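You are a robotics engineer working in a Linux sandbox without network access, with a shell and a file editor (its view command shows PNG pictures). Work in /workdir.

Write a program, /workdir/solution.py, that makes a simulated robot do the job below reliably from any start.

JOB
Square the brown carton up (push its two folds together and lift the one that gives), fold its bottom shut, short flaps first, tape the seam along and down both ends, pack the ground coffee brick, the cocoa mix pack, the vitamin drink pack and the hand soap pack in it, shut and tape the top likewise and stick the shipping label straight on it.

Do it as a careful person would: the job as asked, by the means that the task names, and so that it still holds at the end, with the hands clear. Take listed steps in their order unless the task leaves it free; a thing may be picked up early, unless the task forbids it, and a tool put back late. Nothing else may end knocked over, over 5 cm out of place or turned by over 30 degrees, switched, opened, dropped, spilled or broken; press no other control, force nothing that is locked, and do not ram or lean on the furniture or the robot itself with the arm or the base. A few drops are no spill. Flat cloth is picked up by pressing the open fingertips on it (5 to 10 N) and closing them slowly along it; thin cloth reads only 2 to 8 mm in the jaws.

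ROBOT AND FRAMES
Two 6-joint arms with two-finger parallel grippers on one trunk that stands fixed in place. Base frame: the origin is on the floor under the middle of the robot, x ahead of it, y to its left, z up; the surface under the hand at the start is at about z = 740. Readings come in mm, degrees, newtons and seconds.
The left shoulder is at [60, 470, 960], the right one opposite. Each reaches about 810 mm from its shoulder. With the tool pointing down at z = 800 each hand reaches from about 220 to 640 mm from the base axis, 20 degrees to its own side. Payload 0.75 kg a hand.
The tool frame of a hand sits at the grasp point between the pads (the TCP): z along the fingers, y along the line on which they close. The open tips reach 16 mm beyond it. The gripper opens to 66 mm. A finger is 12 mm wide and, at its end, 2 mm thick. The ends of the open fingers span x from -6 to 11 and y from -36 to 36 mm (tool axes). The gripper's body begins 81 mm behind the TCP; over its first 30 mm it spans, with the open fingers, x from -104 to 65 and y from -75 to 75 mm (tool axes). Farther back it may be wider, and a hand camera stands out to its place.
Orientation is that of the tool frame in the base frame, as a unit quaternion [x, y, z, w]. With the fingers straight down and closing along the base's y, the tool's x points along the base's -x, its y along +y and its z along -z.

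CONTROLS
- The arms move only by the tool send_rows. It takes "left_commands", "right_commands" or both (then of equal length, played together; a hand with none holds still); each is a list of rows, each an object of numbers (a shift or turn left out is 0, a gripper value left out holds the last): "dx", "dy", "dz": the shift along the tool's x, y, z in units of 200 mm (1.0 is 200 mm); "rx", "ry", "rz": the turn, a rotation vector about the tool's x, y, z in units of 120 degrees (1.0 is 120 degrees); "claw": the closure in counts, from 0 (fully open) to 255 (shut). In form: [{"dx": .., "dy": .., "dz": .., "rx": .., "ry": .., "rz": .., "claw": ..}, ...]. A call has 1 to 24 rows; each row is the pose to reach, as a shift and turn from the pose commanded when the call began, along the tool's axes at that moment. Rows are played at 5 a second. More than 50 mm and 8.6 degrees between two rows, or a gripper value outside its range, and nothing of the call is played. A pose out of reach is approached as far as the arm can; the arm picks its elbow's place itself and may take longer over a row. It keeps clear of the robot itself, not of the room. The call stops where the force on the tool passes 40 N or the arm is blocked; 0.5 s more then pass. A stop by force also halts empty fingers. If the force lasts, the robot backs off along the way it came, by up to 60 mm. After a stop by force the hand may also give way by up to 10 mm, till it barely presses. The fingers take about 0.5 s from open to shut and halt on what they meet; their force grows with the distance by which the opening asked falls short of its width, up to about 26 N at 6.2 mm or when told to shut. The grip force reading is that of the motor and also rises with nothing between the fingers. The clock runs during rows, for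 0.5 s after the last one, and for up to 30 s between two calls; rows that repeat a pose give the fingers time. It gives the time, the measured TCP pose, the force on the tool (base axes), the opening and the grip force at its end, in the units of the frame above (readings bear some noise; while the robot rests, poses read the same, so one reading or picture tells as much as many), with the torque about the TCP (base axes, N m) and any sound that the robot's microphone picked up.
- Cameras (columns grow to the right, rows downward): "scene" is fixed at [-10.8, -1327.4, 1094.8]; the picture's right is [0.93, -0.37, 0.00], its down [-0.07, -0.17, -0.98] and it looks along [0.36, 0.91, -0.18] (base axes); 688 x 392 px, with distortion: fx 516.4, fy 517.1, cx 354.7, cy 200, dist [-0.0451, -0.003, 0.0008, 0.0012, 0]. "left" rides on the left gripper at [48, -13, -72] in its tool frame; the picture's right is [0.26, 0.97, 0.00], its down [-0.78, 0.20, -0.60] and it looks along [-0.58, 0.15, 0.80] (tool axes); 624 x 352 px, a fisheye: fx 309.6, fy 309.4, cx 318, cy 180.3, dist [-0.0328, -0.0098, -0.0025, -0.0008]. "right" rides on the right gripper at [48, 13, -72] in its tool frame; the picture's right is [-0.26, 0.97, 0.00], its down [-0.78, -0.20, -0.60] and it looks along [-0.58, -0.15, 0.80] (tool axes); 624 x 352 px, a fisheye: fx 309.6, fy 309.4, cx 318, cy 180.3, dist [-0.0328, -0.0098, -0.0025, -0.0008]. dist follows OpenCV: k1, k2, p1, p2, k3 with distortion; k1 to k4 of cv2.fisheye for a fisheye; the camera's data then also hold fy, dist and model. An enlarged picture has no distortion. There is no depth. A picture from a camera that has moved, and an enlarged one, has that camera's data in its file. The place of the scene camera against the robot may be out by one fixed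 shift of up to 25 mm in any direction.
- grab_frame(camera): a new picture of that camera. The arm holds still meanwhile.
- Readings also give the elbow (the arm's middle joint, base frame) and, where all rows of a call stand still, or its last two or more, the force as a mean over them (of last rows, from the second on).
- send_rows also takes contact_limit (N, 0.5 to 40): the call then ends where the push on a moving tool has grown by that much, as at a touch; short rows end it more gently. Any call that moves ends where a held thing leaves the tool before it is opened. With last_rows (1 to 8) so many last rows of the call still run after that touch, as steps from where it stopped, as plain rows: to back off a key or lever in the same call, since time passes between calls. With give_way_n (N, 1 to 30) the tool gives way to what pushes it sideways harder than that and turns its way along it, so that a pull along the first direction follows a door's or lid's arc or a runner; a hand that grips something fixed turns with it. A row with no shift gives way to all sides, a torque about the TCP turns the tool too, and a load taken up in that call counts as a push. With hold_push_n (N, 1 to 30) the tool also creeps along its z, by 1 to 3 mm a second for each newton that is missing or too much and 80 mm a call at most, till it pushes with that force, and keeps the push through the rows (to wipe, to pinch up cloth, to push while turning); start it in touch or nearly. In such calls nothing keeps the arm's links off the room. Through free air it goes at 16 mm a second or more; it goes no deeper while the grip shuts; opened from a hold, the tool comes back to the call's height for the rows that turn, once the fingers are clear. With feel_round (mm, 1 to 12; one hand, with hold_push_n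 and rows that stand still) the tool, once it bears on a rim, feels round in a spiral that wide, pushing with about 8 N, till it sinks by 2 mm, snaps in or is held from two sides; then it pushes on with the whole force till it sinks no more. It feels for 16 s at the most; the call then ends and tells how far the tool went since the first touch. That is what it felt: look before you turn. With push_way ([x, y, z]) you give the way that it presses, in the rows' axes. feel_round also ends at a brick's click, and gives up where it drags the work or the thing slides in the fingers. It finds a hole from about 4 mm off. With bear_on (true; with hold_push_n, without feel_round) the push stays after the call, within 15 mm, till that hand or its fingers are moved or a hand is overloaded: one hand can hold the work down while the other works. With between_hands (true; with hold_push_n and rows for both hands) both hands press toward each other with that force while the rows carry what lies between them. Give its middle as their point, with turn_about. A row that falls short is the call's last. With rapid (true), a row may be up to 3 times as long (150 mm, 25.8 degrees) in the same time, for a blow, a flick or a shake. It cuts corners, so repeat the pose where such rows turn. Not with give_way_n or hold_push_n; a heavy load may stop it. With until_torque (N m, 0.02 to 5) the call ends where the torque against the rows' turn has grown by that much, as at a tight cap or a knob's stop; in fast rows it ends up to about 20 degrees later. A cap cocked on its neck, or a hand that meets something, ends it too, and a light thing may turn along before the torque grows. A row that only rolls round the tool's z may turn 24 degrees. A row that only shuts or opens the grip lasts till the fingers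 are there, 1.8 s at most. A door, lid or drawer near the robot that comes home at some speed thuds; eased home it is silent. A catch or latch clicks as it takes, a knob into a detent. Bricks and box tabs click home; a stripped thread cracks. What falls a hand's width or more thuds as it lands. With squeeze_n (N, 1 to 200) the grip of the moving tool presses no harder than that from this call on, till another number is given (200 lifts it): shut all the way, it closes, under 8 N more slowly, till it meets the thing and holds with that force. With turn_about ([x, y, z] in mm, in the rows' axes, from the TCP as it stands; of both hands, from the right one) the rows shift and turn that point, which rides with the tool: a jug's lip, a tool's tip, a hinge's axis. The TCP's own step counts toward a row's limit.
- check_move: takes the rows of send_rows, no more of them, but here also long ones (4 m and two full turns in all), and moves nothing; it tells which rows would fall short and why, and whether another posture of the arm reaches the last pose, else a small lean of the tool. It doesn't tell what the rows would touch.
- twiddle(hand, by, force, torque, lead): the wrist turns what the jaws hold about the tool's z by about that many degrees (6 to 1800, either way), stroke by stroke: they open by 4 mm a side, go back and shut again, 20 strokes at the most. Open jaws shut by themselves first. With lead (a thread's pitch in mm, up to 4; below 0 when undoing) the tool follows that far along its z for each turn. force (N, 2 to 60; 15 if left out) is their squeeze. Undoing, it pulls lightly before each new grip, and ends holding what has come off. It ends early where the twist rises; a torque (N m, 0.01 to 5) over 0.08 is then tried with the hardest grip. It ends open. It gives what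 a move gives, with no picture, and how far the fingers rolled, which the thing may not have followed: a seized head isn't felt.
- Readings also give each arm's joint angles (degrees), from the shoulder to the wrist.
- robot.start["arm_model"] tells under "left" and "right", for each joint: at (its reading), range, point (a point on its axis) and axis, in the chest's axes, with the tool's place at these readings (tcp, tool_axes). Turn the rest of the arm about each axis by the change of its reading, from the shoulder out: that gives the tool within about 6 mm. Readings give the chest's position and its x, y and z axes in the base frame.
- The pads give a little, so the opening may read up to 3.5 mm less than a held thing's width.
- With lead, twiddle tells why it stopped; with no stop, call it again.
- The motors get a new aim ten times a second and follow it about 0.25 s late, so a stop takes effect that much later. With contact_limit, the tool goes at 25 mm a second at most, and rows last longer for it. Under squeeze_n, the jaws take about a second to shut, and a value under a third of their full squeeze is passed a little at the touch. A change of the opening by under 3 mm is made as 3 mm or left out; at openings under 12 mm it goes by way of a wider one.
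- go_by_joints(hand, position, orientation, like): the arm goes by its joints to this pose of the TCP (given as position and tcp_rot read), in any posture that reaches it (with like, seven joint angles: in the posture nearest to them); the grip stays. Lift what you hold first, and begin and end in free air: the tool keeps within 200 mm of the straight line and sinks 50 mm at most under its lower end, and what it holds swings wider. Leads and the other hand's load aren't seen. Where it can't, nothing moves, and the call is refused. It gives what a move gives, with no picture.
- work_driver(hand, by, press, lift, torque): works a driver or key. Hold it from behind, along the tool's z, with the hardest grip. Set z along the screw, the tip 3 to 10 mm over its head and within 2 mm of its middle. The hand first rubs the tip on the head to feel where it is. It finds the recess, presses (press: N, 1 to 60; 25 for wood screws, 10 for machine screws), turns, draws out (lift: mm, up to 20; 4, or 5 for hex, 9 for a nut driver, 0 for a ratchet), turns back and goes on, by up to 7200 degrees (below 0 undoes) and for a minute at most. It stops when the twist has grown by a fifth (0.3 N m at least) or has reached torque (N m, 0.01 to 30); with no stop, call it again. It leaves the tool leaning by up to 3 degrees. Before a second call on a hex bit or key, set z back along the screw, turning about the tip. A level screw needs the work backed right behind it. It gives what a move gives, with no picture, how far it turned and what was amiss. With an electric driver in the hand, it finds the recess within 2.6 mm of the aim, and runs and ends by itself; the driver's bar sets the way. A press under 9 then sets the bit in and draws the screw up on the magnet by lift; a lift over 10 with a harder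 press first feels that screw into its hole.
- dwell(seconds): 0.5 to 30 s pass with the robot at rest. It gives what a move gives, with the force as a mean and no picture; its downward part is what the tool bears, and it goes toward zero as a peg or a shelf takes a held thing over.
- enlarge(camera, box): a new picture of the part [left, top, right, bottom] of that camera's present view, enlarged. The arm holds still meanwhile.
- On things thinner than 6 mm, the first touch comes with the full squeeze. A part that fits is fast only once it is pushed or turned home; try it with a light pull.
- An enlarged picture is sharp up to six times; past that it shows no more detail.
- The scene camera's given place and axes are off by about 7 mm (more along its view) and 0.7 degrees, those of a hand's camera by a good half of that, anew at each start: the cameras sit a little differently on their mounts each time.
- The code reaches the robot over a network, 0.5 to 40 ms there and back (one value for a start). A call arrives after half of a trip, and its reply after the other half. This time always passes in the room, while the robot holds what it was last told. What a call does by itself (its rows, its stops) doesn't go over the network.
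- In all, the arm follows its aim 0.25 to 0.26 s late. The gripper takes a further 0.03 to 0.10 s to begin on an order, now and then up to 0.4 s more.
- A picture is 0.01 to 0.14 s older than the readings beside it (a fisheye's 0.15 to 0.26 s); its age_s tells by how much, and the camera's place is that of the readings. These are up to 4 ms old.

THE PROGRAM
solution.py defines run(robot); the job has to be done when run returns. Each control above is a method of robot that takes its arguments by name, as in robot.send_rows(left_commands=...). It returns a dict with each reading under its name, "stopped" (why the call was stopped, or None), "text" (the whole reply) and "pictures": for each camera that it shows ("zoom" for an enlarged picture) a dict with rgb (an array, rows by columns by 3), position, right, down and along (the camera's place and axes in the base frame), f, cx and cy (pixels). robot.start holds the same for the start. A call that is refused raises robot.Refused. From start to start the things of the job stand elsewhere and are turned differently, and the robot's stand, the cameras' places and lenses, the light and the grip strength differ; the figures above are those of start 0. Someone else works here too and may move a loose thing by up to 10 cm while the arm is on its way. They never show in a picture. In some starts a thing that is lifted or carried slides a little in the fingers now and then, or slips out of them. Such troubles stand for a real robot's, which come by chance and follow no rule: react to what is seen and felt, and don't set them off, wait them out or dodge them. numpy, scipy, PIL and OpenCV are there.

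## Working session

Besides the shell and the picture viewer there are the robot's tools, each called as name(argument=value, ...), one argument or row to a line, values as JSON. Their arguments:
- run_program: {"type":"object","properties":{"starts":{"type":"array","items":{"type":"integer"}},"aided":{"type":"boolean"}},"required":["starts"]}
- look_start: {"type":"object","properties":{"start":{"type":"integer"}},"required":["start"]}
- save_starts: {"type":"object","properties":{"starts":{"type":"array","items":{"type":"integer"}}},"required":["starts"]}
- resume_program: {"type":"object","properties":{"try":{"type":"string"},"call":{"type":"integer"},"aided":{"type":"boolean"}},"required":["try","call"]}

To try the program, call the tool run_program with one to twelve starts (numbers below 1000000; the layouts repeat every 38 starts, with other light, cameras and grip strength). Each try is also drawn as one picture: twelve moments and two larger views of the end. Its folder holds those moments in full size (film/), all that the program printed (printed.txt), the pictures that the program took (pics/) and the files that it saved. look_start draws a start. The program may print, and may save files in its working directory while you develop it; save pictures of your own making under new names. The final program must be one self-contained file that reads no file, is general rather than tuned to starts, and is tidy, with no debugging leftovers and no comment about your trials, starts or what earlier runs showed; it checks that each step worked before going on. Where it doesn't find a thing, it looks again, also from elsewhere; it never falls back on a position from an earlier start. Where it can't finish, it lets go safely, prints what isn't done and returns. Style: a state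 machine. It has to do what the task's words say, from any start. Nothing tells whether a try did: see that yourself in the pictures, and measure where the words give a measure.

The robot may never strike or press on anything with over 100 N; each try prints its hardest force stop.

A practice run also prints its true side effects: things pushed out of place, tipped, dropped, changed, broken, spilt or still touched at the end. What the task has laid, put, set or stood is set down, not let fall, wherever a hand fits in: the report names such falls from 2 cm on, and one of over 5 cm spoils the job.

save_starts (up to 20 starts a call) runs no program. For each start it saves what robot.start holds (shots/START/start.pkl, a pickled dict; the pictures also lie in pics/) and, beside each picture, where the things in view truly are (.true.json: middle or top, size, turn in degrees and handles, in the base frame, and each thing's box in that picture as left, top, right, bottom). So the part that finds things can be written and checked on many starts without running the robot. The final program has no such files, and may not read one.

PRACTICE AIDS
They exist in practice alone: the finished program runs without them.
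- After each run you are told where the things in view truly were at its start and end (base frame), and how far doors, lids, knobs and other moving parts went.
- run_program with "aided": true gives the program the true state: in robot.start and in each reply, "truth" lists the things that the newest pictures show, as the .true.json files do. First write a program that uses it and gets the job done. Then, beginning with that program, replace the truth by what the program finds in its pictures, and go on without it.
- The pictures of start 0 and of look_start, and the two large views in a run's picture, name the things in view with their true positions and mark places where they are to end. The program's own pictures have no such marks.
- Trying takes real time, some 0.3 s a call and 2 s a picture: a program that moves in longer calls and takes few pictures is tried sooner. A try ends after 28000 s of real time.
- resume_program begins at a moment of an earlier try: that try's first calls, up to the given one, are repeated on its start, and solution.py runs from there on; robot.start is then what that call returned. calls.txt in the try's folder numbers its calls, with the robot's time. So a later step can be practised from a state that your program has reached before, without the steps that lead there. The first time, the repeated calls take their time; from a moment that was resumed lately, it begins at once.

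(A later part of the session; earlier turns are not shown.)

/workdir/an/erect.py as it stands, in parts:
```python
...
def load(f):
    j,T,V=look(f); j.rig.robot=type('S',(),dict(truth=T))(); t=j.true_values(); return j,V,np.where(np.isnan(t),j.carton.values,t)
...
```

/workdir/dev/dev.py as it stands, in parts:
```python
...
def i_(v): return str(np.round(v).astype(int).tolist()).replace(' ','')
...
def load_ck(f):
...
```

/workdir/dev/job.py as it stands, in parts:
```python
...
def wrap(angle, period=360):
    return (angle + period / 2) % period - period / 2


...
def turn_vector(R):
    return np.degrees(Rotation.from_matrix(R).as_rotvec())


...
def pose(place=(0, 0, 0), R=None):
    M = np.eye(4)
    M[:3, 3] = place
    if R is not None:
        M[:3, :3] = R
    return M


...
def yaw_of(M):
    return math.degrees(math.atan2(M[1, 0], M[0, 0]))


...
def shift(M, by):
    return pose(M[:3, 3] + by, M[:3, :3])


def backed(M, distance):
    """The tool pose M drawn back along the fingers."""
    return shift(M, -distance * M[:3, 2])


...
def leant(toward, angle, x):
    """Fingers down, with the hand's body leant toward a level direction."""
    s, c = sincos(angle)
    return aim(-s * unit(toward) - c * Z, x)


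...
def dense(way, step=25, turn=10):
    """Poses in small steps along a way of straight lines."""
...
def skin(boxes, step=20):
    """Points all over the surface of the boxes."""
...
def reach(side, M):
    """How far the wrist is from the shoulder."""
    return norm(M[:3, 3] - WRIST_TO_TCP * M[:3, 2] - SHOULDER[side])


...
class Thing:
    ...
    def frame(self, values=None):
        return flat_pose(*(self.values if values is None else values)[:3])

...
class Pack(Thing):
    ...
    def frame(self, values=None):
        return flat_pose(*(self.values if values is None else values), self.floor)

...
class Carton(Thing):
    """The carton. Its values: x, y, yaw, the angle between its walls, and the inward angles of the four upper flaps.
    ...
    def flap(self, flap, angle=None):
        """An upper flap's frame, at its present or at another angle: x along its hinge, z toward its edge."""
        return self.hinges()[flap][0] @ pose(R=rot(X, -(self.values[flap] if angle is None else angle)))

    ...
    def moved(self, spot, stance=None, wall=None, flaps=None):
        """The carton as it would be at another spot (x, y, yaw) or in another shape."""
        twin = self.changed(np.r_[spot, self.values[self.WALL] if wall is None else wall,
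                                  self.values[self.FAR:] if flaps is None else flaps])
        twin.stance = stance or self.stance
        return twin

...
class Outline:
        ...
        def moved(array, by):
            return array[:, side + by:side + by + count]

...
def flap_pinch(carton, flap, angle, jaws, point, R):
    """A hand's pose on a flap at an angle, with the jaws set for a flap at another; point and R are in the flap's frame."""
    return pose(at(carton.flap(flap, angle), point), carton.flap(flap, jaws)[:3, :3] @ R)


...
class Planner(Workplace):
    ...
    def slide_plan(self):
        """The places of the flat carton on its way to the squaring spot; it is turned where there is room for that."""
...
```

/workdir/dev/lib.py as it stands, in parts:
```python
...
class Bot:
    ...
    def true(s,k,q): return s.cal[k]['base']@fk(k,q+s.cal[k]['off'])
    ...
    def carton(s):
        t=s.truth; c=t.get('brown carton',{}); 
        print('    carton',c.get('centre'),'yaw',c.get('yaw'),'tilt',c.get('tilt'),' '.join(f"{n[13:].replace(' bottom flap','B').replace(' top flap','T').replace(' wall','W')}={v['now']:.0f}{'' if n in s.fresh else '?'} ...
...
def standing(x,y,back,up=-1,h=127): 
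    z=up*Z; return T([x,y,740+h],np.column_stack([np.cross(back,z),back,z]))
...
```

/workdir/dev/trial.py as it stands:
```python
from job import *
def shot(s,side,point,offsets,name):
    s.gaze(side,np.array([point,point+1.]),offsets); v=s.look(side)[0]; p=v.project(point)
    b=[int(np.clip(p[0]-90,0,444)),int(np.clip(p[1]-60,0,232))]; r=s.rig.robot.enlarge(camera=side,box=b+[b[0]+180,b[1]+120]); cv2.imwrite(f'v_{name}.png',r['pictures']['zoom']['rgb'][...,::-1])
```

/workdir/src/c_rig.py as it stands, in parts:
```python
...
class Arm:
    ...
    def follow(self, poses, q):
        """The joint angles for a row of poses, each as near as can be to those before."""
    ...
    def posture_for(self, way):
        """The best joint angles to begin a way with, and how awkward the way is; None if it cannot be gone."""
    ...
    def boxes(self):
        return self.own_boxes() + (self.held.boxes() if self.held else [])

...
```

```bash
cd /workdir && cat src/i_job.py; cat dev/dev.py dev/cfg.py dev/exp.py
```

```text
# ---------------------------------------------------------------------------------------------
# The state machine
# ---------------------------------------------------------------------------------------------

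class State(Enum):
    LOOK_ROUND = auto()
    MAKE_ROOM = auto()
    SLIDE_CARTON = auto()
    SQUARE_UP = auto()
    CHECK_SQUARE = auto()
    STAND_UP = auto()
    SPREAD_FLAPS = auto()
    FOLD_SHORT_FLAPS = auto()
    FOLD_LONG_FLAPS = auto()
    FETCH_GUN = auto()
    TAPE_SEAM = auto()
    PUT_GUN_BACK = auto()
    CHECK_TAPE = auto()
    TURN_OVER = auto()
    CHECK_TURN = auto()
    PACK = auto()
    CLEAR_WAY = auto()
    FETCH_LABEL = auto()
    STICK_LABEL = auto()
    PRESS_LABEL = auto()
    RECOVER = auto()
    GIVE_UP = auto()
    DONE = auto()


# Where the job is taken up again after trouble, if not in the state that had it.
FALLBACK = {State.SQUARE_UP: State.CHECK_SQUARE, State.STAND_UP: State.CHECK_SQUARE,
            State.FOLD_LONG_FLAPS: State.FOLD_SHORT_FLAPS, State.FETCH_GUN: State.PUT_GUN_BACK,
            State.TAPE_SEAM: State.PUT_GUN_BACK, State.TURN_OVER: State.CHECK_TURN, State.FETCH_LABEL: State.CLEAR_WAY}
MOST_TROUBLES, MOST_VISITS, MOST_TAPE_PASSES = 5, 30, 4
END_UP = {"upturned": "bottom", "upright": "top"}


class Job(Worker):
    """Each state has a method of its name, which returns the next state."""

    def __init__(self, robot):
        super().__init__(robot)
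        self.state = self.resume = State.LOOK_ROUND
        self.visits, self.troubles, self.passes = Counter(), Counter(), Counter()
        self.gun_place = None
        self.undone = ["squaring the carton up", "taping the bottom", *(f"packing the {pack.name}" for pack in self.packs),
                       "taping the top", "sticking the label on"]

    def run(self):
        while self.state is not State.DONE:
            self.visits[self.state] += 1
            try:
                if self.visits[self.state] > MOST_VISITS:
                    self.state = State.GIVE_UP
                self.state = self.step()
            except Trouble as trouble:
                print(f"{self.state.name}: {trouble}")
                self.troubles[self.state] += 1
                if self.state is not State.RECOVER:
                    self.resume = FALLBACK.get(self.state, self.state)
                self.state = State.RECOVER if self.troubles[self.state] < MOST_TROUBLES else State.GIVE_UP
        print("Not done: " + ", ".join(self.undone) if self.undone else "The job is done.")

    def step(self):
        return getattr(self, self.state.name.lower())()

    def tick_off(self, task):
        self.undone = [other_task for other_task in self.undone if other_task != task]

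    def recover(self):
        for side in (RIGHT, LEFT):
            self.free_hand(side)
        held = self.rig[LEFT].held
        if held and held.thing in self.packs:
            self.set_down(held.thing, held.thing.frame())
        self.rest(*(side for side in SIDES if not self.rig[side].held))
        return self.resume

    def give_up(self):
        for side in (RIGHT, LEFT):
            with contextlib.suppress(Trouble):
                self.free_hand(side)
                held = self.rig[side].held
                if held and held.thing in self.things():
                    self.set_down(held.thing, self.gun_place if held.thing is self.gun else held.thing.frame())
                self.rest(side)
        return State.DONE

    def look_round(self):
        for side in SIDES:
            self.rig.wake(side)
        self.survey()
        self.gun_place = self.gun.frame()
        self.choose_spots()
        self.rest(RIGHT)
        return State.MAKE_ROOM

    def make_room(self):
        """Parks the packs that lie where the carton is to be worked on."""
        for pack in self.packs:
            if not pack.sure:
                self.locate(pack, LEFT)
        zones = self.work_zones()
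        waiting = [pack for pack in self.packs if pack.moves < 1 and clearance(skin(pack.boxes(), 15), zones) < -6]
        if not waiting:
            self.rest(LEFT)
            return State.SLIDE_CARTON
        pack, grip, spot = self.next_to_park(waiting) or (waiting[0], None, None)
        if grip is None:
            self.nudge(pack)
        elif self.take(pack, grip):
            self.set_down(pack, pack.frame(spot))
            pack.moves += 1
        return State.MAKE_ROOM

    def slide_carton(self):
        """Slides the flat carton to the squaring spot: one hand shifts it, two hands turn it."""
        carton = self.carton
        self.locate(carton, RIGHT)
        stages = self.slide_plan()
        middle = carton.middle()
        if len(stages) == 2 and norm(stages[1].values[:2] - carton.values[:2]) < 15:
            return State.SQUARE_UP
        if len(stages) == 2 or norm(stages[1].middle() - middle) > 35:
            self.drag({RIGHT: drag_ways(RIGHT, [at(stage.frame(), (10, 0, 8)) for stage in stages[:2]])}, 8)
            carton.values = stages[1].values
        else:
            stages = stages[:-1][:6]
            across = rot(Z, -wrap(stages[-1].values[2] - carton.values[2]) / 2) @ Y
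            points = {side: at(inv(carton.frame()), (middle + SIGN[side] * 95 * across) * (1, 1, 0) + (TABLE + 8) * Z)
                      for side in SIDES}
            self.drag({side: drag_ways(side, [at(stage.frame(), points[side]) for stage in stages]) for side in SIDES}, 8)
            carton.values = stages[-1].values
            self.rest(LEFT)
        return State.SLIDE_CARTON

    def square_up(self):
        carton = self.carton
        wall = 2 if carton.stance == "flat" else carton.values[Carton.WALL]
        self.meet_folds(wall, (0, -1, 1)[(self.visits[self.state] - 1) % 3])
        self.push_open(wall)
        self.lean_over()
        return State.CHECK_SQUARE

    def check_square(self):
        carton = self.carton
        spot = carton.values[:3] if carton.lies() else self.squaring_spot
        self.inspect(*(carton.moved(spot, stance, wall, [0] * 4)
                       for stance, wall in (("tube", 84), ("tube", 55), ("tube", 28), ("flat", 2))))
        if carton.stance == "flat":
            return State.SLIDE_CARTON
        if carton.lies() and carton.values[Carton.WALL] < 68:
            return State.SQUARE_UP
        self.tick_off("squaring the carton up")
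        return State.STAND_UP if carton.lies() else State.SPREAD_FLAPS

    def stand_up(self):
        self.quarter_turn()
        return State.CHECK_SQUARE

    def spread_flaps(self):
        """Draws the standing carton to where it is to be packed or shut, and spreads its long flaps."""
        self.inspect()
        packing = self.carton.stance == "upright" and not all(pack.packed() for pack in self.packs)
        self.spread_at(self.packing_spot if packing else self.closing_spot)
        self.rest(LEFT)
        return State.PACK if packing else State.FOLD_SHORT_FLAPS

    def fold_short_flaps(self):
        carton = self.carton
        self.inspect(*(carton.moved(carton.values[:3], flaps=(80, 80, left, 48)) for left in (-32, 48)
                       if carton.values[Carton.RIGHT_FLAP] > 0))
        for flap in (Carton.FAR, Carton.NEAR):
            if carton.values[flap] < 50:
                self.fold_short(flap)
                return State.FOLD_SHORT_FLAPS
        return State.FOLD_LONG_FLAPS

    def fold_long_flaps(self):
        carton = self.carton
        self.rest(RIGHT)
        shorts_free = carton.values[Carton.LEFT_FLAP] < 20
        if shorts_free:
            self.hold_shorts()
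        self.fold_long(RIGHT)
        if shorts_free:
            self.withdraw([LEFT], 90, 15)
        self.fold_long(LEFT)
        self.leave_flap(LEFT)
        carton.values[Carton.LEFT_FLAP] = 50
        self.span_seam()
        self.leave_flap(RIGHT)
        return State.FETCH_GUN

    def fetch_gun(self):
        self.inspect()
        self.locate(self.gun, RIGHT)
        self.gun_place = self.gun.frame()
        return State.TAPE_SEAM if self.take(self.gun, GUN_GRIP) else State.FETCH_GUN

    def tape_seam(self):
        self.passes[self.carton.stance] += 1
        self.tape_far_end()
        self.tape_near_end()
        self.rest(LEFT)
        return State.PUT_GUN_BACK

    def put_gun_back(self):
        if self.rig[RIGHT].held:
            self.rig[RIGHT].held.values[:] = 0
            self.set_down(self.gun, self.gun_place)
        self.locate(self.gun, RIGHT)
        if np.less(gap_between(self.gun.frame(), self.gun_place), (25, 15)).all():
            return State.CHECK_TAPE
        self.take(self.gun, GUN_GRIP)
        return State.PUT_GUN_BACK

    def check_tape(self):
        """Goes on if the tape is whole. If not, the seam is taped again."""
        carton = self.carton
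        self.inspect(carton.moved(carton.values[:3], flaps=(80, 80, 48, 48)))
        if max(carton.values[Carton.LEFT_FLAP:]) < 75:
            return State.FOLD_LONG_FLAPS
        carton.values[Carton.FAR:] = 90
        gaps = self.tape_gaps()
        if not gaps:
            self.tick_off(f"taping the {END_UP[carton.stance]}")
        elif self.passes[carton.stance] < MOST_TAPE_PASSES:
            print("The tape has a gap at the " + " and the ".join(gaps))
            self.rest(RIGHT)
            self.span_seam()
            return State.FETCH_GUN
        return State.TURN_OVER if carton.stance == "upturned" else State.CLEAR_WAY

    def turn_over(self):
        self.half_turn()
        self.rest(LEFT)
        return State.CHECK_TURN

    def check_turn(self):
        carton = self.carton
        self.inspect(*(carton.moved(carton.values[:3], stance, flaps=[angle] * 4)
                       for stance, angle in (("upright", 0), ("upturned", 90)) if stance != carton.stance))
        return State.SPREAD_FLAPS if carton.stance == "upright" else State.TURN_OVER

    def pack(self):
        self.inspect()
        self.look_inside()
        self.rest(RIGHT)
        for pack in self.packs:
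            if pack.packed():
                self.tick_off(f"packing the {pack.name}")
                continue
            if not pack.sure:
                self.locate(pack, LEFT)
            grip = self.packing_grip(pack)
            if grip is None:
                self.nudge(pack)
            elif self.take(pack, grip):
                self.stow(pack)
            self.rest(LEFT)
            return State.PACK
        return State.SPREAD_FLAPS

    def clear_way(self):
        """Draws the carton aside if it stands in the left hand's way to the label."""
        carton = self.carton
        self.inspect()
        self.rest(RIGHT)
        self.locate(self.feeder, LEFT)
        spot = self.labelling_spot()
        if norm(spot - carton.values[:3]) < 1 or self.visits[self.state] > 3:
            return State.FETCH_LABEL
        self.rest(LEFT)
        self.drag({RIGHT: [[top_press(RIGHT, at(stage.mouth(), 2 * Z), 10) for stage in (carton, carton.moved(spot))]]}, 12)
        carton.values[:3] = spot
        return State.CLEAR_WAY

    def fetch_label(self):
        self.peel_label()
        return State.STICK_LABEL

    def stick_label(self):
        arm = self.rig[LEFT]
        if not arm.held:
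            return State.PRESS_LABEL
        self.approach(LEFT, [sticking_way(self.carton.label_place())], step=24)
        self.rig.settle(LEFT)
        for height in (230, 300):
            self.gaze(RIGHT, arm.held.landmarks(), [vec(x, y, height) for x in (0, 50, 100) for y in (-40, -90)])
            views = self.look(RIGHT)
            arm.held.values[:] = 0
            if self.measure(arm.held, views, (20, 12, 7, 4, 3)) > FITS:
                self.measure(self.carton, views, plain=0.15)
                self.lay_label()
                self.rest(LEFT)
                return State.PRESS_LABEL
        arm.held, self.feeder.has_label = None, True
        self.rest(LEFT)
        return State.CLEAR_WAY

    def press_label(self):
        """Presses the label on all over, and checks that it lies straight."""
        carton = self.carton
        self.dab_label([(along, across) for along in (38, 0, -38) for across in (-20, 20)], 8)
        self.withdraw([RIGHT], 0, 40)
        self.inspect()
        label = Label(carton.label_place())
        self.gaze(RIGHT, label.landmarks(), [vec(x, y, 260) for x in (0, -50, 50) for y in (-40, -90)])
        found = self.measure(label, self.look(RIGHT), (20, 12, 7, 4, 3)) > FITS
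        if found and np.less(gap_between(label.frame(), carton.label_place()), (15, 5)).all():
            self.tick_off("sticking the label on")
        self.rest(RIGHT)
        return State.DONE


def run(robot):
    Job(robot).run()
from exp import *
import cfg
def true_place(T,t):
    if isinstance(t,Pack): a=T[t.name]; return vec(*a['centre'][:2],a['yaw'])
    if isinstance(t,Carton): a=T['brown carton']; return vec(*a['centre'][:2],a['yaw'])
    if isinstance(t,(Feeder,Label)): a=T['shipping label']; return vec(*a['centre'][:2],a['yaw']+90)
    a=T['red tape gun']; return vec(*at(flat_pose(*a['centre'][:2],a['yaw']),[142,-51,0])[:2],a['yaw'])
def i_(v): return str(np.round(v).astype(int).tolist()).replace(' ','')
class DevRig(Rig):
    def send(s,steps,options):
        try: Rig.send(s,steps,options)
        finally: DevRig.job.trace(steps)
class Dev(Job):
    def say(s,*a): print(f'  {s.rig.robot.n}',*a,flush=True)
    def look(s,*sides):
        spy=s.rig.robot; V=Job.look(s,*sides)
        meta=[dict(side=v.arm.side,png=cv2.imencode('.png',spy.pics[v.arm.side]['rgb'])[1],f=v.focus[0],fy=v.focus[1],cx=v.middle[0],cy=v.middle[1],dist=v.distortion[-2::-1]) for i,v in enumerate(V)]
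        os.makedirs('looks',exist_ok=True); pickle.dump((snapshot(s),meta),open(f'looks/{spy.n:04d}.pkl','wb')); return V
    def measure(s,thing,views,*a,**k):
        v0=thing.values.copy(); ok=Job.measure(s,thing,views,*a,**k); T=s.rig.robot.truth; e=''
        try:
            if isinstance(thing,Held): e='err'+i_(at(thing.frame(),at(inv(thing.thing.frame()),thing.thing.middle()))-T[thing.name.replace('tape gun','red tape gun')]['centre'])
            elif isinstance(thing,Carton) and s.carton.stance!='flat': return ok
            else: d=thing.values[:3]-true_place(T,thing); d[2]=wrap(d[2],180); e='err'+i_(d)
        except KeyError: pass
        s.say('see',thing.name[:6],('' if ok>FITS else 'BAD ')+'%d/%d'%s.support,i_(thing.values),'by',i_(thing.values-v0),e); return ok
    def true_carton(s):
        T=s.rig.robot.truth; a=T.get('brown carton')
        if not a: return ''
        o=f"T{i_(a['centre'])} yaw {a['yaw']:.0f} tilt {a['tilt']:.0f} "
        o+=' '.join(f"{n.split()[2][0]}{n.split()[3][0].upper()}{v['now']:.0f}" for n,v in sorted(T.items()) if 'now' in v and n.startswith('brown') and abs(v['now'])>.9 and ('wall' not in n or 'left' in n))
        return o
    def zoom(s,P,w=80,name=None):
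        spy=s.rig.robot; c=pickle.load(open(f'/workdir/shots/{cfg.START}/start.pkl','rb'))['pictures']['scene']; d=P-c['position']; z=d@c['along']
        x,y=c['cx']+c['f']*(d@c['right'])/z,c['cy']+c['f']*(d@c['down'])/z
        r=spy.robot.enlarge(camera='scene',box=[int(x-w/2),int(y-w*.4),int(x+w/2),int(y+w*.4)]); spy.n+=1
        cv2.imwrite(f'v_{name or spy.n}.png',r['pictures']['zoom']['rgb'][...,::-1])
    def trace(s,steps):
        spy=s.rig.robot
        if s.state.name not in cfg.TRACE: return
        if cfg.PICS and (P:=cfg.PICS(s,steps)) is not None: s.zoom(P)
        F=inv(s.carton.frame() if s.carton.lies() else s.carton.mouth()); o=''
        for k in steps: a=s.rig[k]; o+=f"{k[0]}{i_(at(F@a.tool(),END))} lag{i_(F[:3,:3]@a.lag())} F{i_(F[:3,:3]@a.force)} w{a.width:.0f} "
        h=s.rig[RIGHT].held
        if h and h.name=='tape gun' and RIGHT in steps:
            t=spy.truth['red tape gun']; G=h.frame(); c=at(G,[-142,51,0]); e=unit(vec(*t['centre'])-t['handles'][0]); a=unit(c-at(G,[-235,34,0]))
            R=turn_matrix(np.degrees(np.cross(a,e))); tr=vec(*t['centre'])+R@(G[:3,3]-c)
            tv=s.true_values(); C=s.carton.moved(tv[:3]).mouth(); Ft=inv(C); ar=s.rig[RIGHT]
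            s.say('roller',i_(at(F,G[:3,3])),'true',i_(at(Ft,tr)),'tilt %.0f'%np.degrees(np.arctan2(-(R@G[:3,0])[2],(Ft[:3,:3]@R@G[:3,0])[0])),'lag',i_(F[:3,:3]@ar.lag()),'F',i_(F[:3,:3]@ar.force),'box',i_(np.r_[at(F,C[:3,3])[:2],tv[2]-s.carton.values[2],spy.truth['brown carton']['centre'][2]%100])); return
        if 'LABEL' in s.state.name:
            t=spy.truth['shipping label']; tv=s.true_values(); L=s.carton.moved(tv[:3]).label_place()
            s.say(o,'label',i_(at(inv(L),t['centre'])),'yaw %.0f tilt %.0f'%(wrap(t['yaw']+90-tv[2],180),t['tilt']),i_(np.array(t['foot_top_z'])-L[2,3]),'box',i_(tv[:3])); return
        s.say(o,s.true_carton())
    def step(s):
        DevRig.job=s; s.rig.__class__=DevRig
        spy=s.rig.robot; os.makedirs('ck',exist_ok=True); open(f'ck/{spy.n:04d}_{s.state.name}_t{spy.clock:.0f}.pkl','wb').write(snapshot(s))
        print(f'{spy.n} t={spy.clock:.0f} {s.state.name}',flush=True)
        if s.state.name in cfg.STOP and spy.n!=s.first: raise SystemError('stop')
        return Job.step(s)
    def true_values(s):
        T=s.rig.robot.truth; a=T['brown carton']; c=s.carton; th=T['brown carton left wall']['now']
        if c.lies(): return np.r_[a['centre'][:2],a['yaw'],th,0,0,0,0]
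        end='top' if c.stance=='upright' else 'bottom'; yaw=wrap(a['yaw'],180); th=180-th if end=='top' else th; sn,cs=sincos(th)
        mid=vec(*a['centre'])-rot(Z,yaw)@vec(75*cs,75*sn+1.8,0); names=('right','left','front','back') if end=='top' else ('left','right','front','back')
        return np.r_[mid[:2],yaw,th,[T.get(f'brown carton {n} {end} flap',{'now':np.nan})['now'] for n in names]]
    def inspect(s,*guesses):
        Job.inspect(s,*guesses); t=s.true_values(); e=np.nan_to_num(s.carton.values-t); e[2]=wrap(e[2],180)
        s.say('insp %.2f'%s.share,s.carton.stance[:5],i_(s.carton.values),'err',i_(e),'' if s.rig.robot.truth['brown carton']['tilt'] in (0,90) else 'tilt %s'%s.rig.robot.truth['brown carton']['tilt'])
def load_ck(f):
    j,truth=pickle.load(open(f,'rb'))
    class R: start=pickle.load(open('/workdir/shots/0/start.pkl','rb'))
    n=Job(R)
    for a,b in [(j,n),(j.rig,n.rig)]+list(zip(j.things(),n.things()))+[(j.rig[k],n.rig[k]) for k in SIDES]:
        for k,v in b.__dict__.items(): a.__dict__.setdefault(k,v)
    if j.packing_spot is None and j.closing_spot is not None:
        keep=j.closing_spot,j.squaring_spot; j.choose_spots(); j.closing_spot,j.squaring_spot=keep
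    return j,truth
def run(robot):
    if robot.start.get('clock',0)>0:
        def d(f):
            if abs(int(f.split('_t')[-1][:-4])-robot.start['clock'])>4: return 1e9
            j=pickle.load(open(f,'rb'))[0]; return round(sum(norm(j.rig[k].reported[:3,3]-robot.start[k+'_position']) for k in SIDES),1) if 'left_position' in robot.start else 0
        f=min(sorted(glob.glob('/workdir/runs/*/ck/*'),reverse=True),key=d); j,truth=load_ck(f); print(d(f),end=' ')
        if d(f)>8: raise Exception('no checkpoint')
        print('from',f); j.rig.robot=Spy(robot,int(f.split('/')[-1][:4]),truth); j.visits.clear()
    else: j=Dev(Spy(robot))
    j.first=j.rig.robot.n
    try: j.run()
    except SystemError: pass
import trial
if hasattr(trial,'patch'): trial.patch(Dev)
STOP=(); TRACE=(); HELP=False; START=3; PICS=None
"""Practice harness round job.Job: checkpoints, logs of the views, comparison with the truth."""
import pickle, time, os, glob, importlib
import job
from job import *
np.set_printoptions(precision=1,suppress=True,linewidth=190)
class Spy:
    def __init__(s,robot,n=0,truth=None):
        s.robot=robot; s.n=n; s.start=robot.start; s.Refused=robot.Refused; s.truth=truth or {}; s.fresh=set(); s.pics={}; s.clock=robot.start.get('clock',0); s.note(robot.start)
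    def note(s,r):
        if 'truth' in r:
            for t in r['truth']: s.truth[t['name']]=t
            s.fresh={t['name'] for t in r['truth']}
        s.clock=r.get('clock',s.clock)
    def __getattr__(s,name):
        def f(**kw):
            s.n+=1; r=getattr(s.robot,name)(**kw); s.note(r); s.pics.update(r.get('pictures') or {})
            for l in r['text'].split('\n'):
                if l.startswith(('stopped','heard')) or 'out of reach' in l or 'itself' in l: print(f'   ! {s.n} {l[:130]}')
            return r
        return f
def snapshot(j):
    spy=j.rig.robot; j.rig.robot=None; b=pickle.dumps((j,spy.truth)); j.rig.robot=spy; return b
def run(robot):
    import dev
    dev.run(robot)
```

```bash
cd /workdir && cat an/turn.py; cat dev/off.py dev/draw.py; ls shots runs | head -150 | tr '\n' ' '; python3 - <<'E'
import json,glob
for s in range(20):
    T={}
    for f in glob.glob(f'shots/{s}/pics/*.true.json'):
        d=json.load(open(f)); 
        for t in (d if isinstance(d,list) else d.get('things',[])): T[t['name']]=t
    o=f'{s:2d} '
    for n in ('brown carton','shipping label','red tape gun','ground coffee brick','cocoa mix pack','vitamin drink pack','hand soap pack'):
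        t=T.get(n); o+=(f"{n.split()[1][:3]} {t['centre'][0]:.0f},{t['centre'][1]:.0f},{t['yaw']:.0f} | " if t else '- | ')
    print(o)
E
```

```text
import sys; sys.path.insert(0,'/workdir/dev')
from off import *
import dev
class Fake:
    Refused=KeyError; n=0; truth={}
def dry(j,log):
    def send(s,steps,options):
        for k in steps: a=s[k]; a.q=a.goal_q.copy(); a.commanded=steps[k][-1][0]; a.width=3
    def play(s,tracks,openings=None,**o):
        for k,t in tracks.items(): log(k,t); a=s[k]; a.goal_q=t[-1]; a.q=t[-1].copy(); a.width=3
    j.rig.__class__=type('R',(Rig,),dict(play=play)); j.__class__=Job
if __name__=='__main__':
  for f in sys.argv[1:]:
    j,T=dev.load_ck(glob.glob(f)[0]); print(f,i_(j.rig[RIGHT].q))
    def log(k,t):
        a=j.rig[k]
        print(len(t),' '.join(i_(q)+('%+d'%np.degrees(np.arcsin((a.tool(q)@a.held.in_tool())[2,0])) if a.held else '') for q in t[::max(1,len(t)//6)][1:]+[t[-1]]))
    dry(j,log); j.quarter_turn()
"""offline helpers"""
import sys; sys.path.insert(0,'/workdir/dev')
from draw import *
import dev, pickle, glob, time, os
np.set_printoptions(precision=1,suppress=True,linewidth=190)
def look(f,rig=None):
    b,meta=pickle.load(open(f,'rb')); j,truth=pickle.loads(b); d=os.path.dirname(os.path.dirname(f)); V=[]
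    if rig is not None:
        for k in SIDES: rig[k].q=j.rig[k].q; rig[k].width=j.rig[k].width; rig[k].opening=j.rig[k].opening; rig[k].held=j.rig[k].held
    for m in meta:
        V.append(View(dict(m,rgb=cv2.imdecode(m['png'],1)),rig or j.rig,m['side']))
    return j,truth,V
def survey(d,n=8):
    F=sorted(glob.glob(f'/workdir/runs/{d}/looks/*.pkl'))[:n]; j,T,V=look(F[0])
    for f in F[1:]: _,T,v=look(f,j.rig); V+=v
    for k in SIDES: j.rig[k].card=card_chroma([v for v in V if v.arm.side==k])
    return j,T,V
from dev import true_place, i_
from job import *
from PIL import Image
def overlay(view,things,scale=1,screens=(),radius=4,plain=0,tint=None):
    im=view.rgb.copy()
    if tint: im=im*.4+view.tint(tint)[...,None]*150
    im[cv2.Canny(view.free.astype(np.uint8)*255,1,2)>0]=(0,0,255)
    im=cv2.resize(im.clip(0,255).astype(np.uint8),None,fx=scale,fy=scale,interpolation=cv2.INTER_CUBIC)
    for t in things:
        o=Outline(view,t,[b for u in things if u is not t for b in u.boxes()]+list(screens))
        if len(o.pixels)<4: continue
        off,ok=o.edges(radius,plain)
        for p,d,k in zip(o.pixels,off,ok): cv2.circle(im,tuple(int(x) for x in np.round((p+.5)*scale-.5)),1,(0,255,0) if k and abs(d)<1.5 else (255,0,255),-1)
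    return im
def sheet(ims,cols,f='/workdir/pics/s.png',scale=1):
    ims=list(ims); ims+=[0*ims[0]]*(-len(ims)%cols); im=np.vstack([np.hstack(ims[i:i+cols]) for i in range(0,len(ims),cols)])
    Image.fromarray(cv2.resize(im,None,fx=scale,fy=scale,interpolation=cv2.INTER_AREA)).save(f)
def ortho(views,z,screens=()):
    P=np.stack(np.meshgrid(np.arange(1000,50,-4.),np.arange(800,-1000,-4.),[z],indexing='ij'),-1)[:,:,0]; S=[]
    for v in views:
        c=sample(v.rgb,v.project(P)); c[~v.sees(P.reshape(-1,3),screens).reshape(P.shape[:2])]=np.nan; S.append(c)
    import warnings
    with warnings.catch_warnings():
        warnings.simplefilter('ignore'); im=np.nan_to_num(np.nanmedian(S,0)).astype(np.uint8)
    for x in range(100,1000,100): im[(1000-x)//4,::4]=255
    for y in range(-900,800,100): im[::4 if y else 1,(800-y)//4]=255
    return im
runs: 002_start0 003_start0 004_start18 005_start18 006_start18 007_start18 007_start5 008_start18 009_start19 010_start19 011_start19 012_start19 013_start18 014_start18 015_start18 016_start18 017_start18 018_start18 019_start18 020_start18 021_start18 022_start18 023_start18 024_start18 025_start18 026_start18 027_start18 028_start18 029_start18 030_start18 031_start18 032_start18 033_start18 034_start18 035_start18 036_start18 037_start18 038_start18 039_start18 040_start18 041_start18 042_start18 043_start18 044_start18 045_start18 046_start18 047_start18 048_start18 049_start18 050_start18 051_start18 052_start18 053_start18 054_start18 055_start18 056_start1 056_start13 056_start3 056_start6 057_start0 057_start13 057_start15 057_start17 057_start3 057_start5 057_start6 057_start9 058_start10 058_start2 058_start4 058_start8 059_start0 059_start13 059_start2 059_start4 060_start13 061_start13 062_start13 063_start13 064_start13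 065_start13 066_start13 067_start13 068_start0 068_start13 068_start4 069_start13 070_start13 071_start13 072_start13 073_start13 074_start13 075_start13 076_start13 077_start13 078_start13 079_start13 080_start13 081_start13 082_start13 083_start13 084_start0 084_start13 084_start3 084_start5 085_start3 086_start3 087_start3 088_start3 089_start3 090_start0 090_start13 090_start2 090_start5  shots: 0 1 10 11 12 13 14 15 16 17 18 19 2 3 4 5 6 7 8 9  0 car 420,-235,-90 | lab 545,0,-90 | - | cof 357,-82,-180 | mix 340,152,-61 | dri 445,-30,-90 | soa 308,38,-145 | 
 1 car 376,-158,-96 | lab 534,83,-103 | - | cof 384,50,-168 | mix 295,154,106 | dri 415,155,139 | soa 520,242,55 | 
 2 car 406,-326,-102 | lab 537,-42,-95 | - | cof 336,-91,156 | mix 331,96,-79 | dri 446,-118,-96 | soa 454,99,-102 | 
 3 car 420,-185,-90 | lab 545,50,-90 | - | cof 315,70,140 | mix 320,167,-4 | dri 447,-21,-7 | soa 457,192,-129 | 
 4 car 328,-158,-72 | lab 542,39,-83 | - | cof 342,27,-19 | mix 216,130,-87 | dri 327,227,149 | soa 417,124,-6 | 
 5 car 414,-76,-67 | lab 643,143,-72 | - | cof 351,153,85 | mix 387,307,129 | dri 478,152,86 | soa 585,290,-43 | 
 6 car 450,-263,-78 | lab 589,-33,-122 | - | cof 326,-60,19 | mix 316,46,-158 | dri 435,65,141 | soa 317,169,8 | 
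 7 car 384,-114,-75 | lab 651,111,-103 | - | cof 351,131,-41 | mix 363,274,-157 | dri 486,156,175 | soa 556,236,24 | 
 8 car 478,-128,-116 | lab 582,77,-92 | - | cof 313,79,-5 | mix 305,197,96 | dri 424,95,-67 | soa 556,200,-63 | 
 9 car 468,-40,-77 | lab 552,179,-72 | - | cof 324,148,-87 | mix 317,331,101 | dri 435,164,-99 | soa 412,307,-136 | 
10 - | lab 563,-12,-85 | - | cof 343,-39,64 | mix 369,133,-84 | dri 469,3,89 | soa 564,131,123 | 
11 car 358,-165,-88 | lab 526,96,-90 | - | cof 326,97,-12 | mix 373,266,-152 | dri 445,105,-93 | soa 567,220,-121 | 
12 car 470,-85,-90 | lab 595,150,-90 | - | cof 385,110,0 | mix 438,194,169 | dri 494,92,-73 | soa 433,276,1 | 
13 car 380,-203,23 | lab 603,86,-110 | - | cof 338,23,2 | mix 322,152,-155 | dri 494,144,96 | soa 437,304,-178 | 
14 car 338,-68,-85 | lab 575,182,-101 | - | cof 367,167,-177 | mix 313,273,100 | dri 449,264,-8 | soa 510,396,-66 | 
15 - | lab 656,88,-113 | - | cof 379,73,-82 | mix 357,206,74 | dri 534,32,45 | soa 517,145,-134 | 
16 car 382,-60,-104 | lab 545,171,-108 | - | cof 313,179,-39 | mix 402,303,110 | dri 446,150,-83 | soa 546,369,-124 | 
17 car 404,-144,-105 | lab 611,62,-56 | - | cof 481,189,-108 | mix 291,173,89 | dri 412,71,70 | soa 386,225,-101 | 
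18 car 420,-135,-90 | lab 545,100,-90 | - | cof 335,60,0 | mix 321,220,137 | dri 428,107,-84 | soa 451,198,174 | 
19 car 470,-85,-90 | lab 595,150,-90 | - | cof 341,121,0 | mix 356,246,-80 | dri 490,235,71 | soa 603,275,-60 | 
```

```bash
cd /workdir && for d in 090_start5 090_start13 090_start2 090_start0; do echo $d; awk '/SLIDE_CARTON/{p=1} /SQUARE_UP|GIVE_UP/{p=0} p' runs/$d/out.txt | cut -c1-150 | head -16; done; python3 - <<'E'
import sys; sys.path.insert(0,'dev')
from off import *
for d in ('090_start5','090_start13','090_start2','090_start0'):
    f=sorted(glob.glob(f'runs/{d}/ck/*MAKE_ROOM*'))[0]; j,T=dev.load_ck(f)
    print(d,i_(j.squaring_spot),i_(j.closing_spot),i_(j.packing_spot),'gun',i_(j.gun.values),'feed',i_(j.feeder.values),j.near_edge,j.left_edge,[i_(s.values[:3]) for s in j.slide_plan()])
E
```

```text
090_start5
107 t=178 SLIDE_CARTON
  110 see carton 80/89 [410,-76,-68,2,0,0,0,0] by [1,3,-3,0,0,0,0,0] err[-4,0,-1]
116 t=191 SLIDE_CARTON
  119 see carton 77/85 [372,-101,-63,2,0,0,0,0] by [-7,-1,2,0,0,0,0,0] err[-4,0,-1]
127 t=212 SLIDE_CARTON
  130 see carton 77/84 [411,-95,-86,2,0,0,0,0] by [0,2,-1,0,0,0,0,0] err[-3,0,-1]
136 t=223 SLIDE_CARTON
  139 see carton 83/88 [363,-123,-81,2,0,0,0,0] by [0,4,-1,0,0,0,0,0] err[-3,0,0]
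090_start13
105 t=176 SLIDE_CARTON
  108 see carton 77/79 [381,-202,23,2,0,0,0,0] by [-3,-7,3,0,0,0,0,0] err[1,1,0]
116 t=198 SLIDE_CARTON
  119 see carton 68/75 [368,-141,-27,2,0,0,0,0] by [-2,1,-2,0,0,0,0,0] err[1,1,0]
126 t=218 SLIDE_CARTON
  129 see carton 87/92 [411,-102,-71,2,0,0,0,0] by [2,2,-1,0,0,0,0,0] err[-1,1,1]
137 t=231 SLIDE_CARTON
  140 see carton 62/78 [380,-100,-69,2,0,0,0,0] by [-2,0,-4,0,0,0,0,0] err[-1,1,0]
149 t=252 SLIDE_CARTON
  152 see carton 69/70 [398,-95,-86,2,0,0,0,0] by [2,1,-1,0,0,0,0,0] err[0,2,1]
157 t=263 SLIDE_CARTON
  160 see carton 68/70 [362,-126,-85,2,0,0,0,0] by [-2,0,0,0,0,0,0,0] err[0,1,0]
090_start2
245 t=379 SLIDE_CARTON
  248 see carton 85/85 [405,-324,-102,2,0,0,0,0] by [4,3,-2,0,0,0,0,0] err[-1,2,0]
256 t=397 SLIDE_CARTON
  259 see carton 57/70 [352,-96,-135,2,0,0,0,0] by [-4,-5,0,0,0,0,0,0] err[0,1,0]
265 t=410 SLIDE_CARTON
  268 see carton 77/79 [452,-222,-151,2,0,0,0,0] by [3,-2,-1,0,0,0,0,0] err[0,1,0]
SLIDE_CARTON: the left arm cannot reach [ 362. -192.  766.]
268 t=413 RECOVER
272 t=420 SLIDE_CARTON
  275 see carton 83/84 [451,-222,-151,2,0,0,0,0] by [5,0,-1,0,0,0,0,0] err[-1,1,0]
SLIDE_CARTON: the left arm cannot reach [ 362. -192.  766.]
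275 t=423 RECOVER
279 t=430 SLIDE_CARTON
  282 see carton 80/85 [451,-222,-151,2,0,0,0,0] by [4,-1,-1,0,0,0,0,0] err[-1,1,0]
SLIDE_CARTON: the left arm cannot reach [ 362. -192.  766.]
282 t=433 RECOVER
090_start0
135 t=238 SLIDE_CARTON
  138 see carton 105/111 [413,-230,-90,2,0,0,0,0] by [1,4,0,0,0,0,0,0] err[-7,5,0]
143 t=250 SLIDE_CARTON
  146 see carton 68/91 [340,-161,-84,2,0,0,0,0] by [-2,1,1,0,0,0,0,0] err[-9,5,1]
090_start5 [365,-125,-90] [405,-80,-11] [405,45,-20] gun [654,-515,22] feed [641,141,18] 284.0 496.0 ['[410,-76,-67]', '[371,-101,-67]', '[385,-96,-79]', '[400,-95,-90]', '[365,-125,-90]']
090_start13 [365,-125,-90] [375,-65,-18] [345,0,-20] gun [687,-498,12] feed [600,90,-20] 236.0 420.0 ['[381,-201,24]', '[361,-200,24]', '[356,-182,9]', '[355,-164,-5]', '[359,-146,-19]', '[367,-129,-33]', '[379,-115,-47]', '[394,-104,-62]', '[412,-97,-76]', '[430,-95,-90]', '[365,-125,-90]']
090_start2 [335,-95,-90] [360,-110,-18] [345,30,-20] gun [518,-784,352] feed [536,-40,-6] 184.0 280.0 ['[405,-324,-102]', '[356,-82,-102]', '[340,-80,-90]', '[335,-95,-90]']
090_start0 [335,-155,-90] [360,-95,-11] [345,45,-20] gun [581,-644,11] feed [535,6,0] 216.0 328.0 ['[412,-230,-90]', '[335,-155,-90]']
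```

```bash
cd /workdir && cat > an/turn2.py <<'E'
import sys; sys.path.insert(0,'/workdir/dev')
from off import *
j,T=dev.load_ck(glob.glob('runs/090_start0/ck/0179*')[0]); arm=j.rig[RIGHT]; print(i_(j.carton.values))
def ways(carton,standing,lean,order,rise):
    M,bent=[flap_pinch(carton, Carton.LEFT_FLAP, angle, -20, 54 * Z, leant(-X, lean, -X)) for angle in (0, -20)]
    end = standing.flap(Carton.RIGHT_FLAP, -10) @ inv(carton.flap(Carton.LEFT_FLAP, -20)) @ bent
    grip=inv(standing.frame())@end
    C=bent@inv(grip); spin=wrap(standing.values[2]-yaw_of(C)); tip=turn_vector(rot(Z,-yaw_of(C))@C[:3,:3])[0]
    corners=at(inv(end),skin(standing.boxes(),500)); out=[]
    for t in np.linspace(0,1,11):
        s,u=order(t)
        R=rot(Z,yaw_of(C)+s*spin)@rot(X,tip*(1-u))@grip[:3,:3]
        P=pose(bent[:3,3]+t*(end-bent)[:3,3],R)
        out.append(shift(P,(TABLE+rise-at(P,corners)[:,2].min())*Z))
    return [backed(M,48),M,bent]+out+[end],spin,tip
orders={'same':lambda t:(t,t),'tip1':lambda t:(max(0,2*t-1),min(1,2*t)),'tipE':lambda t:(t*t,1-(1-t)**2),'spinE':lambda t:(1-(1-t)**2,t*t)}
for sq,cl in (((335,-155,-84),(360,-95,-11)),((365,-125,-90),(405,-80,-11)),((365,-125,-81),(375,-65,-18)),((335,-95,-100),(360,-110,-32)),((395,-155,-105),(345,-125,-25)),((320,-110,-72),(390,-50,-18))):
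    c=j.carton.moved(sq); st=c.moved(cl,'upturned',flaps=(0,0,0,-8))
    for lean in (10,20,30):
        o=''
        for n,f in orders.items():
            w,spin,tip=ways(c,st,lean,f,60); arm.goal_q=REST
            r=arm.posture_for(w)
            if r:
                tr=np.array(arm.follow(dense(w),r[1])); o+=f' {n} {r[0]:.0f} {i_(tr[0][3:])} q4min {abs(tr[:,4]).min():.0f} m{min(map(joint_margin,tr)):.0f} r{max(reach(RIGHT,M) for M in w):.0f}|'
            else: o+=f' {n} - |'
        print(sq,lean,'%.0f %.0f'%(spin,tip),o)
print([i_(M[:3,3]) for M in w])
E
python3 an/turn2.py
```

```text
[337,-178,-84,81,0,0,0,0]
(335, -155, -84) 10 -107 -80  same 79 [-85,69,66] q4min 57 m29 r486| tip1 79 [-85,69,66] q4min 57 m29 r452| tipE 79 [-85,69,66] q4min 57 m29 r449| spinE 127 [-85,69,66] q4min 57 m10 r531|
(335, -155, -84) 20 -107 -80  same 86 [-98,65,75] q4min 52 m21 r459| tip1 86 [-98,65,75] q4min 43 m21 r430| tipE 86 [-98,65,75] q4min 45 m21 r424| spinE 86 [-98,65,75] q4min 52 m18 r511|
(335, -155, -84) 30 -107 -80  same 118 [-117,64,86] q4min 42 m13 r430| tip1 147 [-117,64,86] q4min 28 m13 r408| tipE 138 [-117,64,86] q4min 29 m13 r408| spinE 118 [-117,64,86] q4min 42 m13 r489|
(365, -125, -90) 10 -101 -80  same 74 [-84,69,61] q4min 59 m31 r519| tip1 74 [-84,69,61] q4min 58 m41 r485| tipE 74 [-84,69,61] q4min 59 m42 r483| spinE 186 [-84,69,61] q4min 59 m7 r565|
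(365, -125, -90) 20 -101 -80  same 82 [-97,64,70] q4min 53 m33 r492| tip1 82 [-97,64,70] q4min 45 m33 r461| tipE 82 [-97,64,70] q4min 47 m33 r457| spinE 82 [-97,64,70] q4min 53 m16 r544|
(365, -125, -90) 30 -101 -80  same 90 [-114,62,80] q4min 46 m24 r462| tip1 102 [-114,62,80] q4min 31 m24 r439| tipE 96 [-114,62,80] q4min 33 m24 r439| spinE 90 [-114,62,80] q4min 46 m24 r521|
(365, -125, -81) 10 -117 -80  same 80 [-96,64,66] q4min 55 m30 r516| tip1 80 [-96,64,66] q4min 48 m31 r482| tipE 80 [-96,64,66] q4min 50 m31 r475| spinE 232 [-96,64,66] q4min 55 m3 r566|
(365, -125, -81) 20 -117 -80  same 88 [-113,60,76] q4min 45 m23 r490| tip1 104 [-113,60,76] q4min 34 m23 r460| tipE 97 [-113,60,76] q4min 36 m23 r455| spinE 126 [-113,60,76] q4min 45 m11 r549|
(365, -125, -81) 30 -117 -80  same 96 [-136,59,88] q4min 34 m16 r463| tip1 171 [-136,59,88] q4min 18 m16 r444| tipE 155 [-136,59,88] q4min 19 m16 r444| spinE 96 [-136,59,88] q4min 34 m16 r529|
(335, -95, -100) 10 -112 -80  same 65 [-70,79,53] q4min 60 m21 r520| tip1 65 [-70,79,53] q4min 60 m43 r466| tipE 65 [-70,79,53] q4min 60 m43 r475| spinE - |
(335, -95, -100) 20 -112 -80  same 72 [-80,73,60] q4min 61 m30 r498| tip1 72 [-80,73,60] q4min 57 m47 r437| tipE 72 [-80,73,60] q4min 61 m47 r444| spinE - |
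(335, -95, -100) 30 -112 -80  same 80 [-91,68,69] q4min 62 m37 r473| tip1 80 [-91,68,69] q4min 45 m43 r427| tipE 80 [-91,68,69] q4min 53 m43 r427| spinE 172 [-91,68,69] q4min 62 m6 r539|
(395, -155, -105) 10 -100 -80  same 66 [-74,75,56] q4min 58 m26 r501| tip1 66 [-74,75,56] q4min 58 m47 r456| tipE 66 [-74,75,56] q4min 58 m45 r462| spinE - |
(395, -155, -105) 20 -100 -80  same 74 [-85,70,64] q4min 57 m34 r476| tip1 74 [-85,70,64] q4min 57 m45 r427| tipE 74 [-85,70,64] q4min 57 m45 r431| spinE 145 [-85,70,64] q4min 57 m8 r528|
(395, -155, -105) 30 -100 -80  same 82 [-98,66,73] q4min 57 m36 r450| tip1 82 [-98,66,73] q4min 45 m36 r399| tipE 82 [-98,66,73] q4min 48 m36 r399| spinE 93 [-98,66,73] q4min 57 m14 r509|
(320, -110, -72) 10 -126 -80  same 84 [-99,63,69] q4min 53 m25 r520| tip1 88 [-99,63,69] q4min 45 m25 r487| tipE 84 [-99,63,69] q4min 46 m25 r484| spinE 254 [-99,63,69] q4min 53 m3 r573|
(320, -110, -72) 20 -126 -80  same 92 [-117,60,79] q4min 41 m17 r495| tip1 122 [-117,60,79] q4min 30 m17 r472| tipE 113 [-117,60,79] q4min 31 m17 r472| spinE 144 [-117,60,79] q4min 41 m11 r556|
(320, -110, -72) 30 -126 -80  same 157 [-143,60,91] q4min 30 m10 r471| tip1 294 [-143,60,91] q4min 13 m10 r461| tipE 262 [-143,60,91] q4min 14 m10 r461| spinE 146 [-143,60,91] q4min 30 m10 r535|
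['[198,-199,908]', '[228,-164,894]', '[231,-163,912]', '[231,-163,1001]', '[243,-159,1003]', '[255,-156,1011]', '[267,-152,1024]', '[280,-149,1039]', '[292,-145,1056]', '[304,-142,1071]', '[316,-138,1081]', '[328,-135,1080]', '[341,-131,1065]', '[353,-128,1030]', '[353,-128,970]']
```

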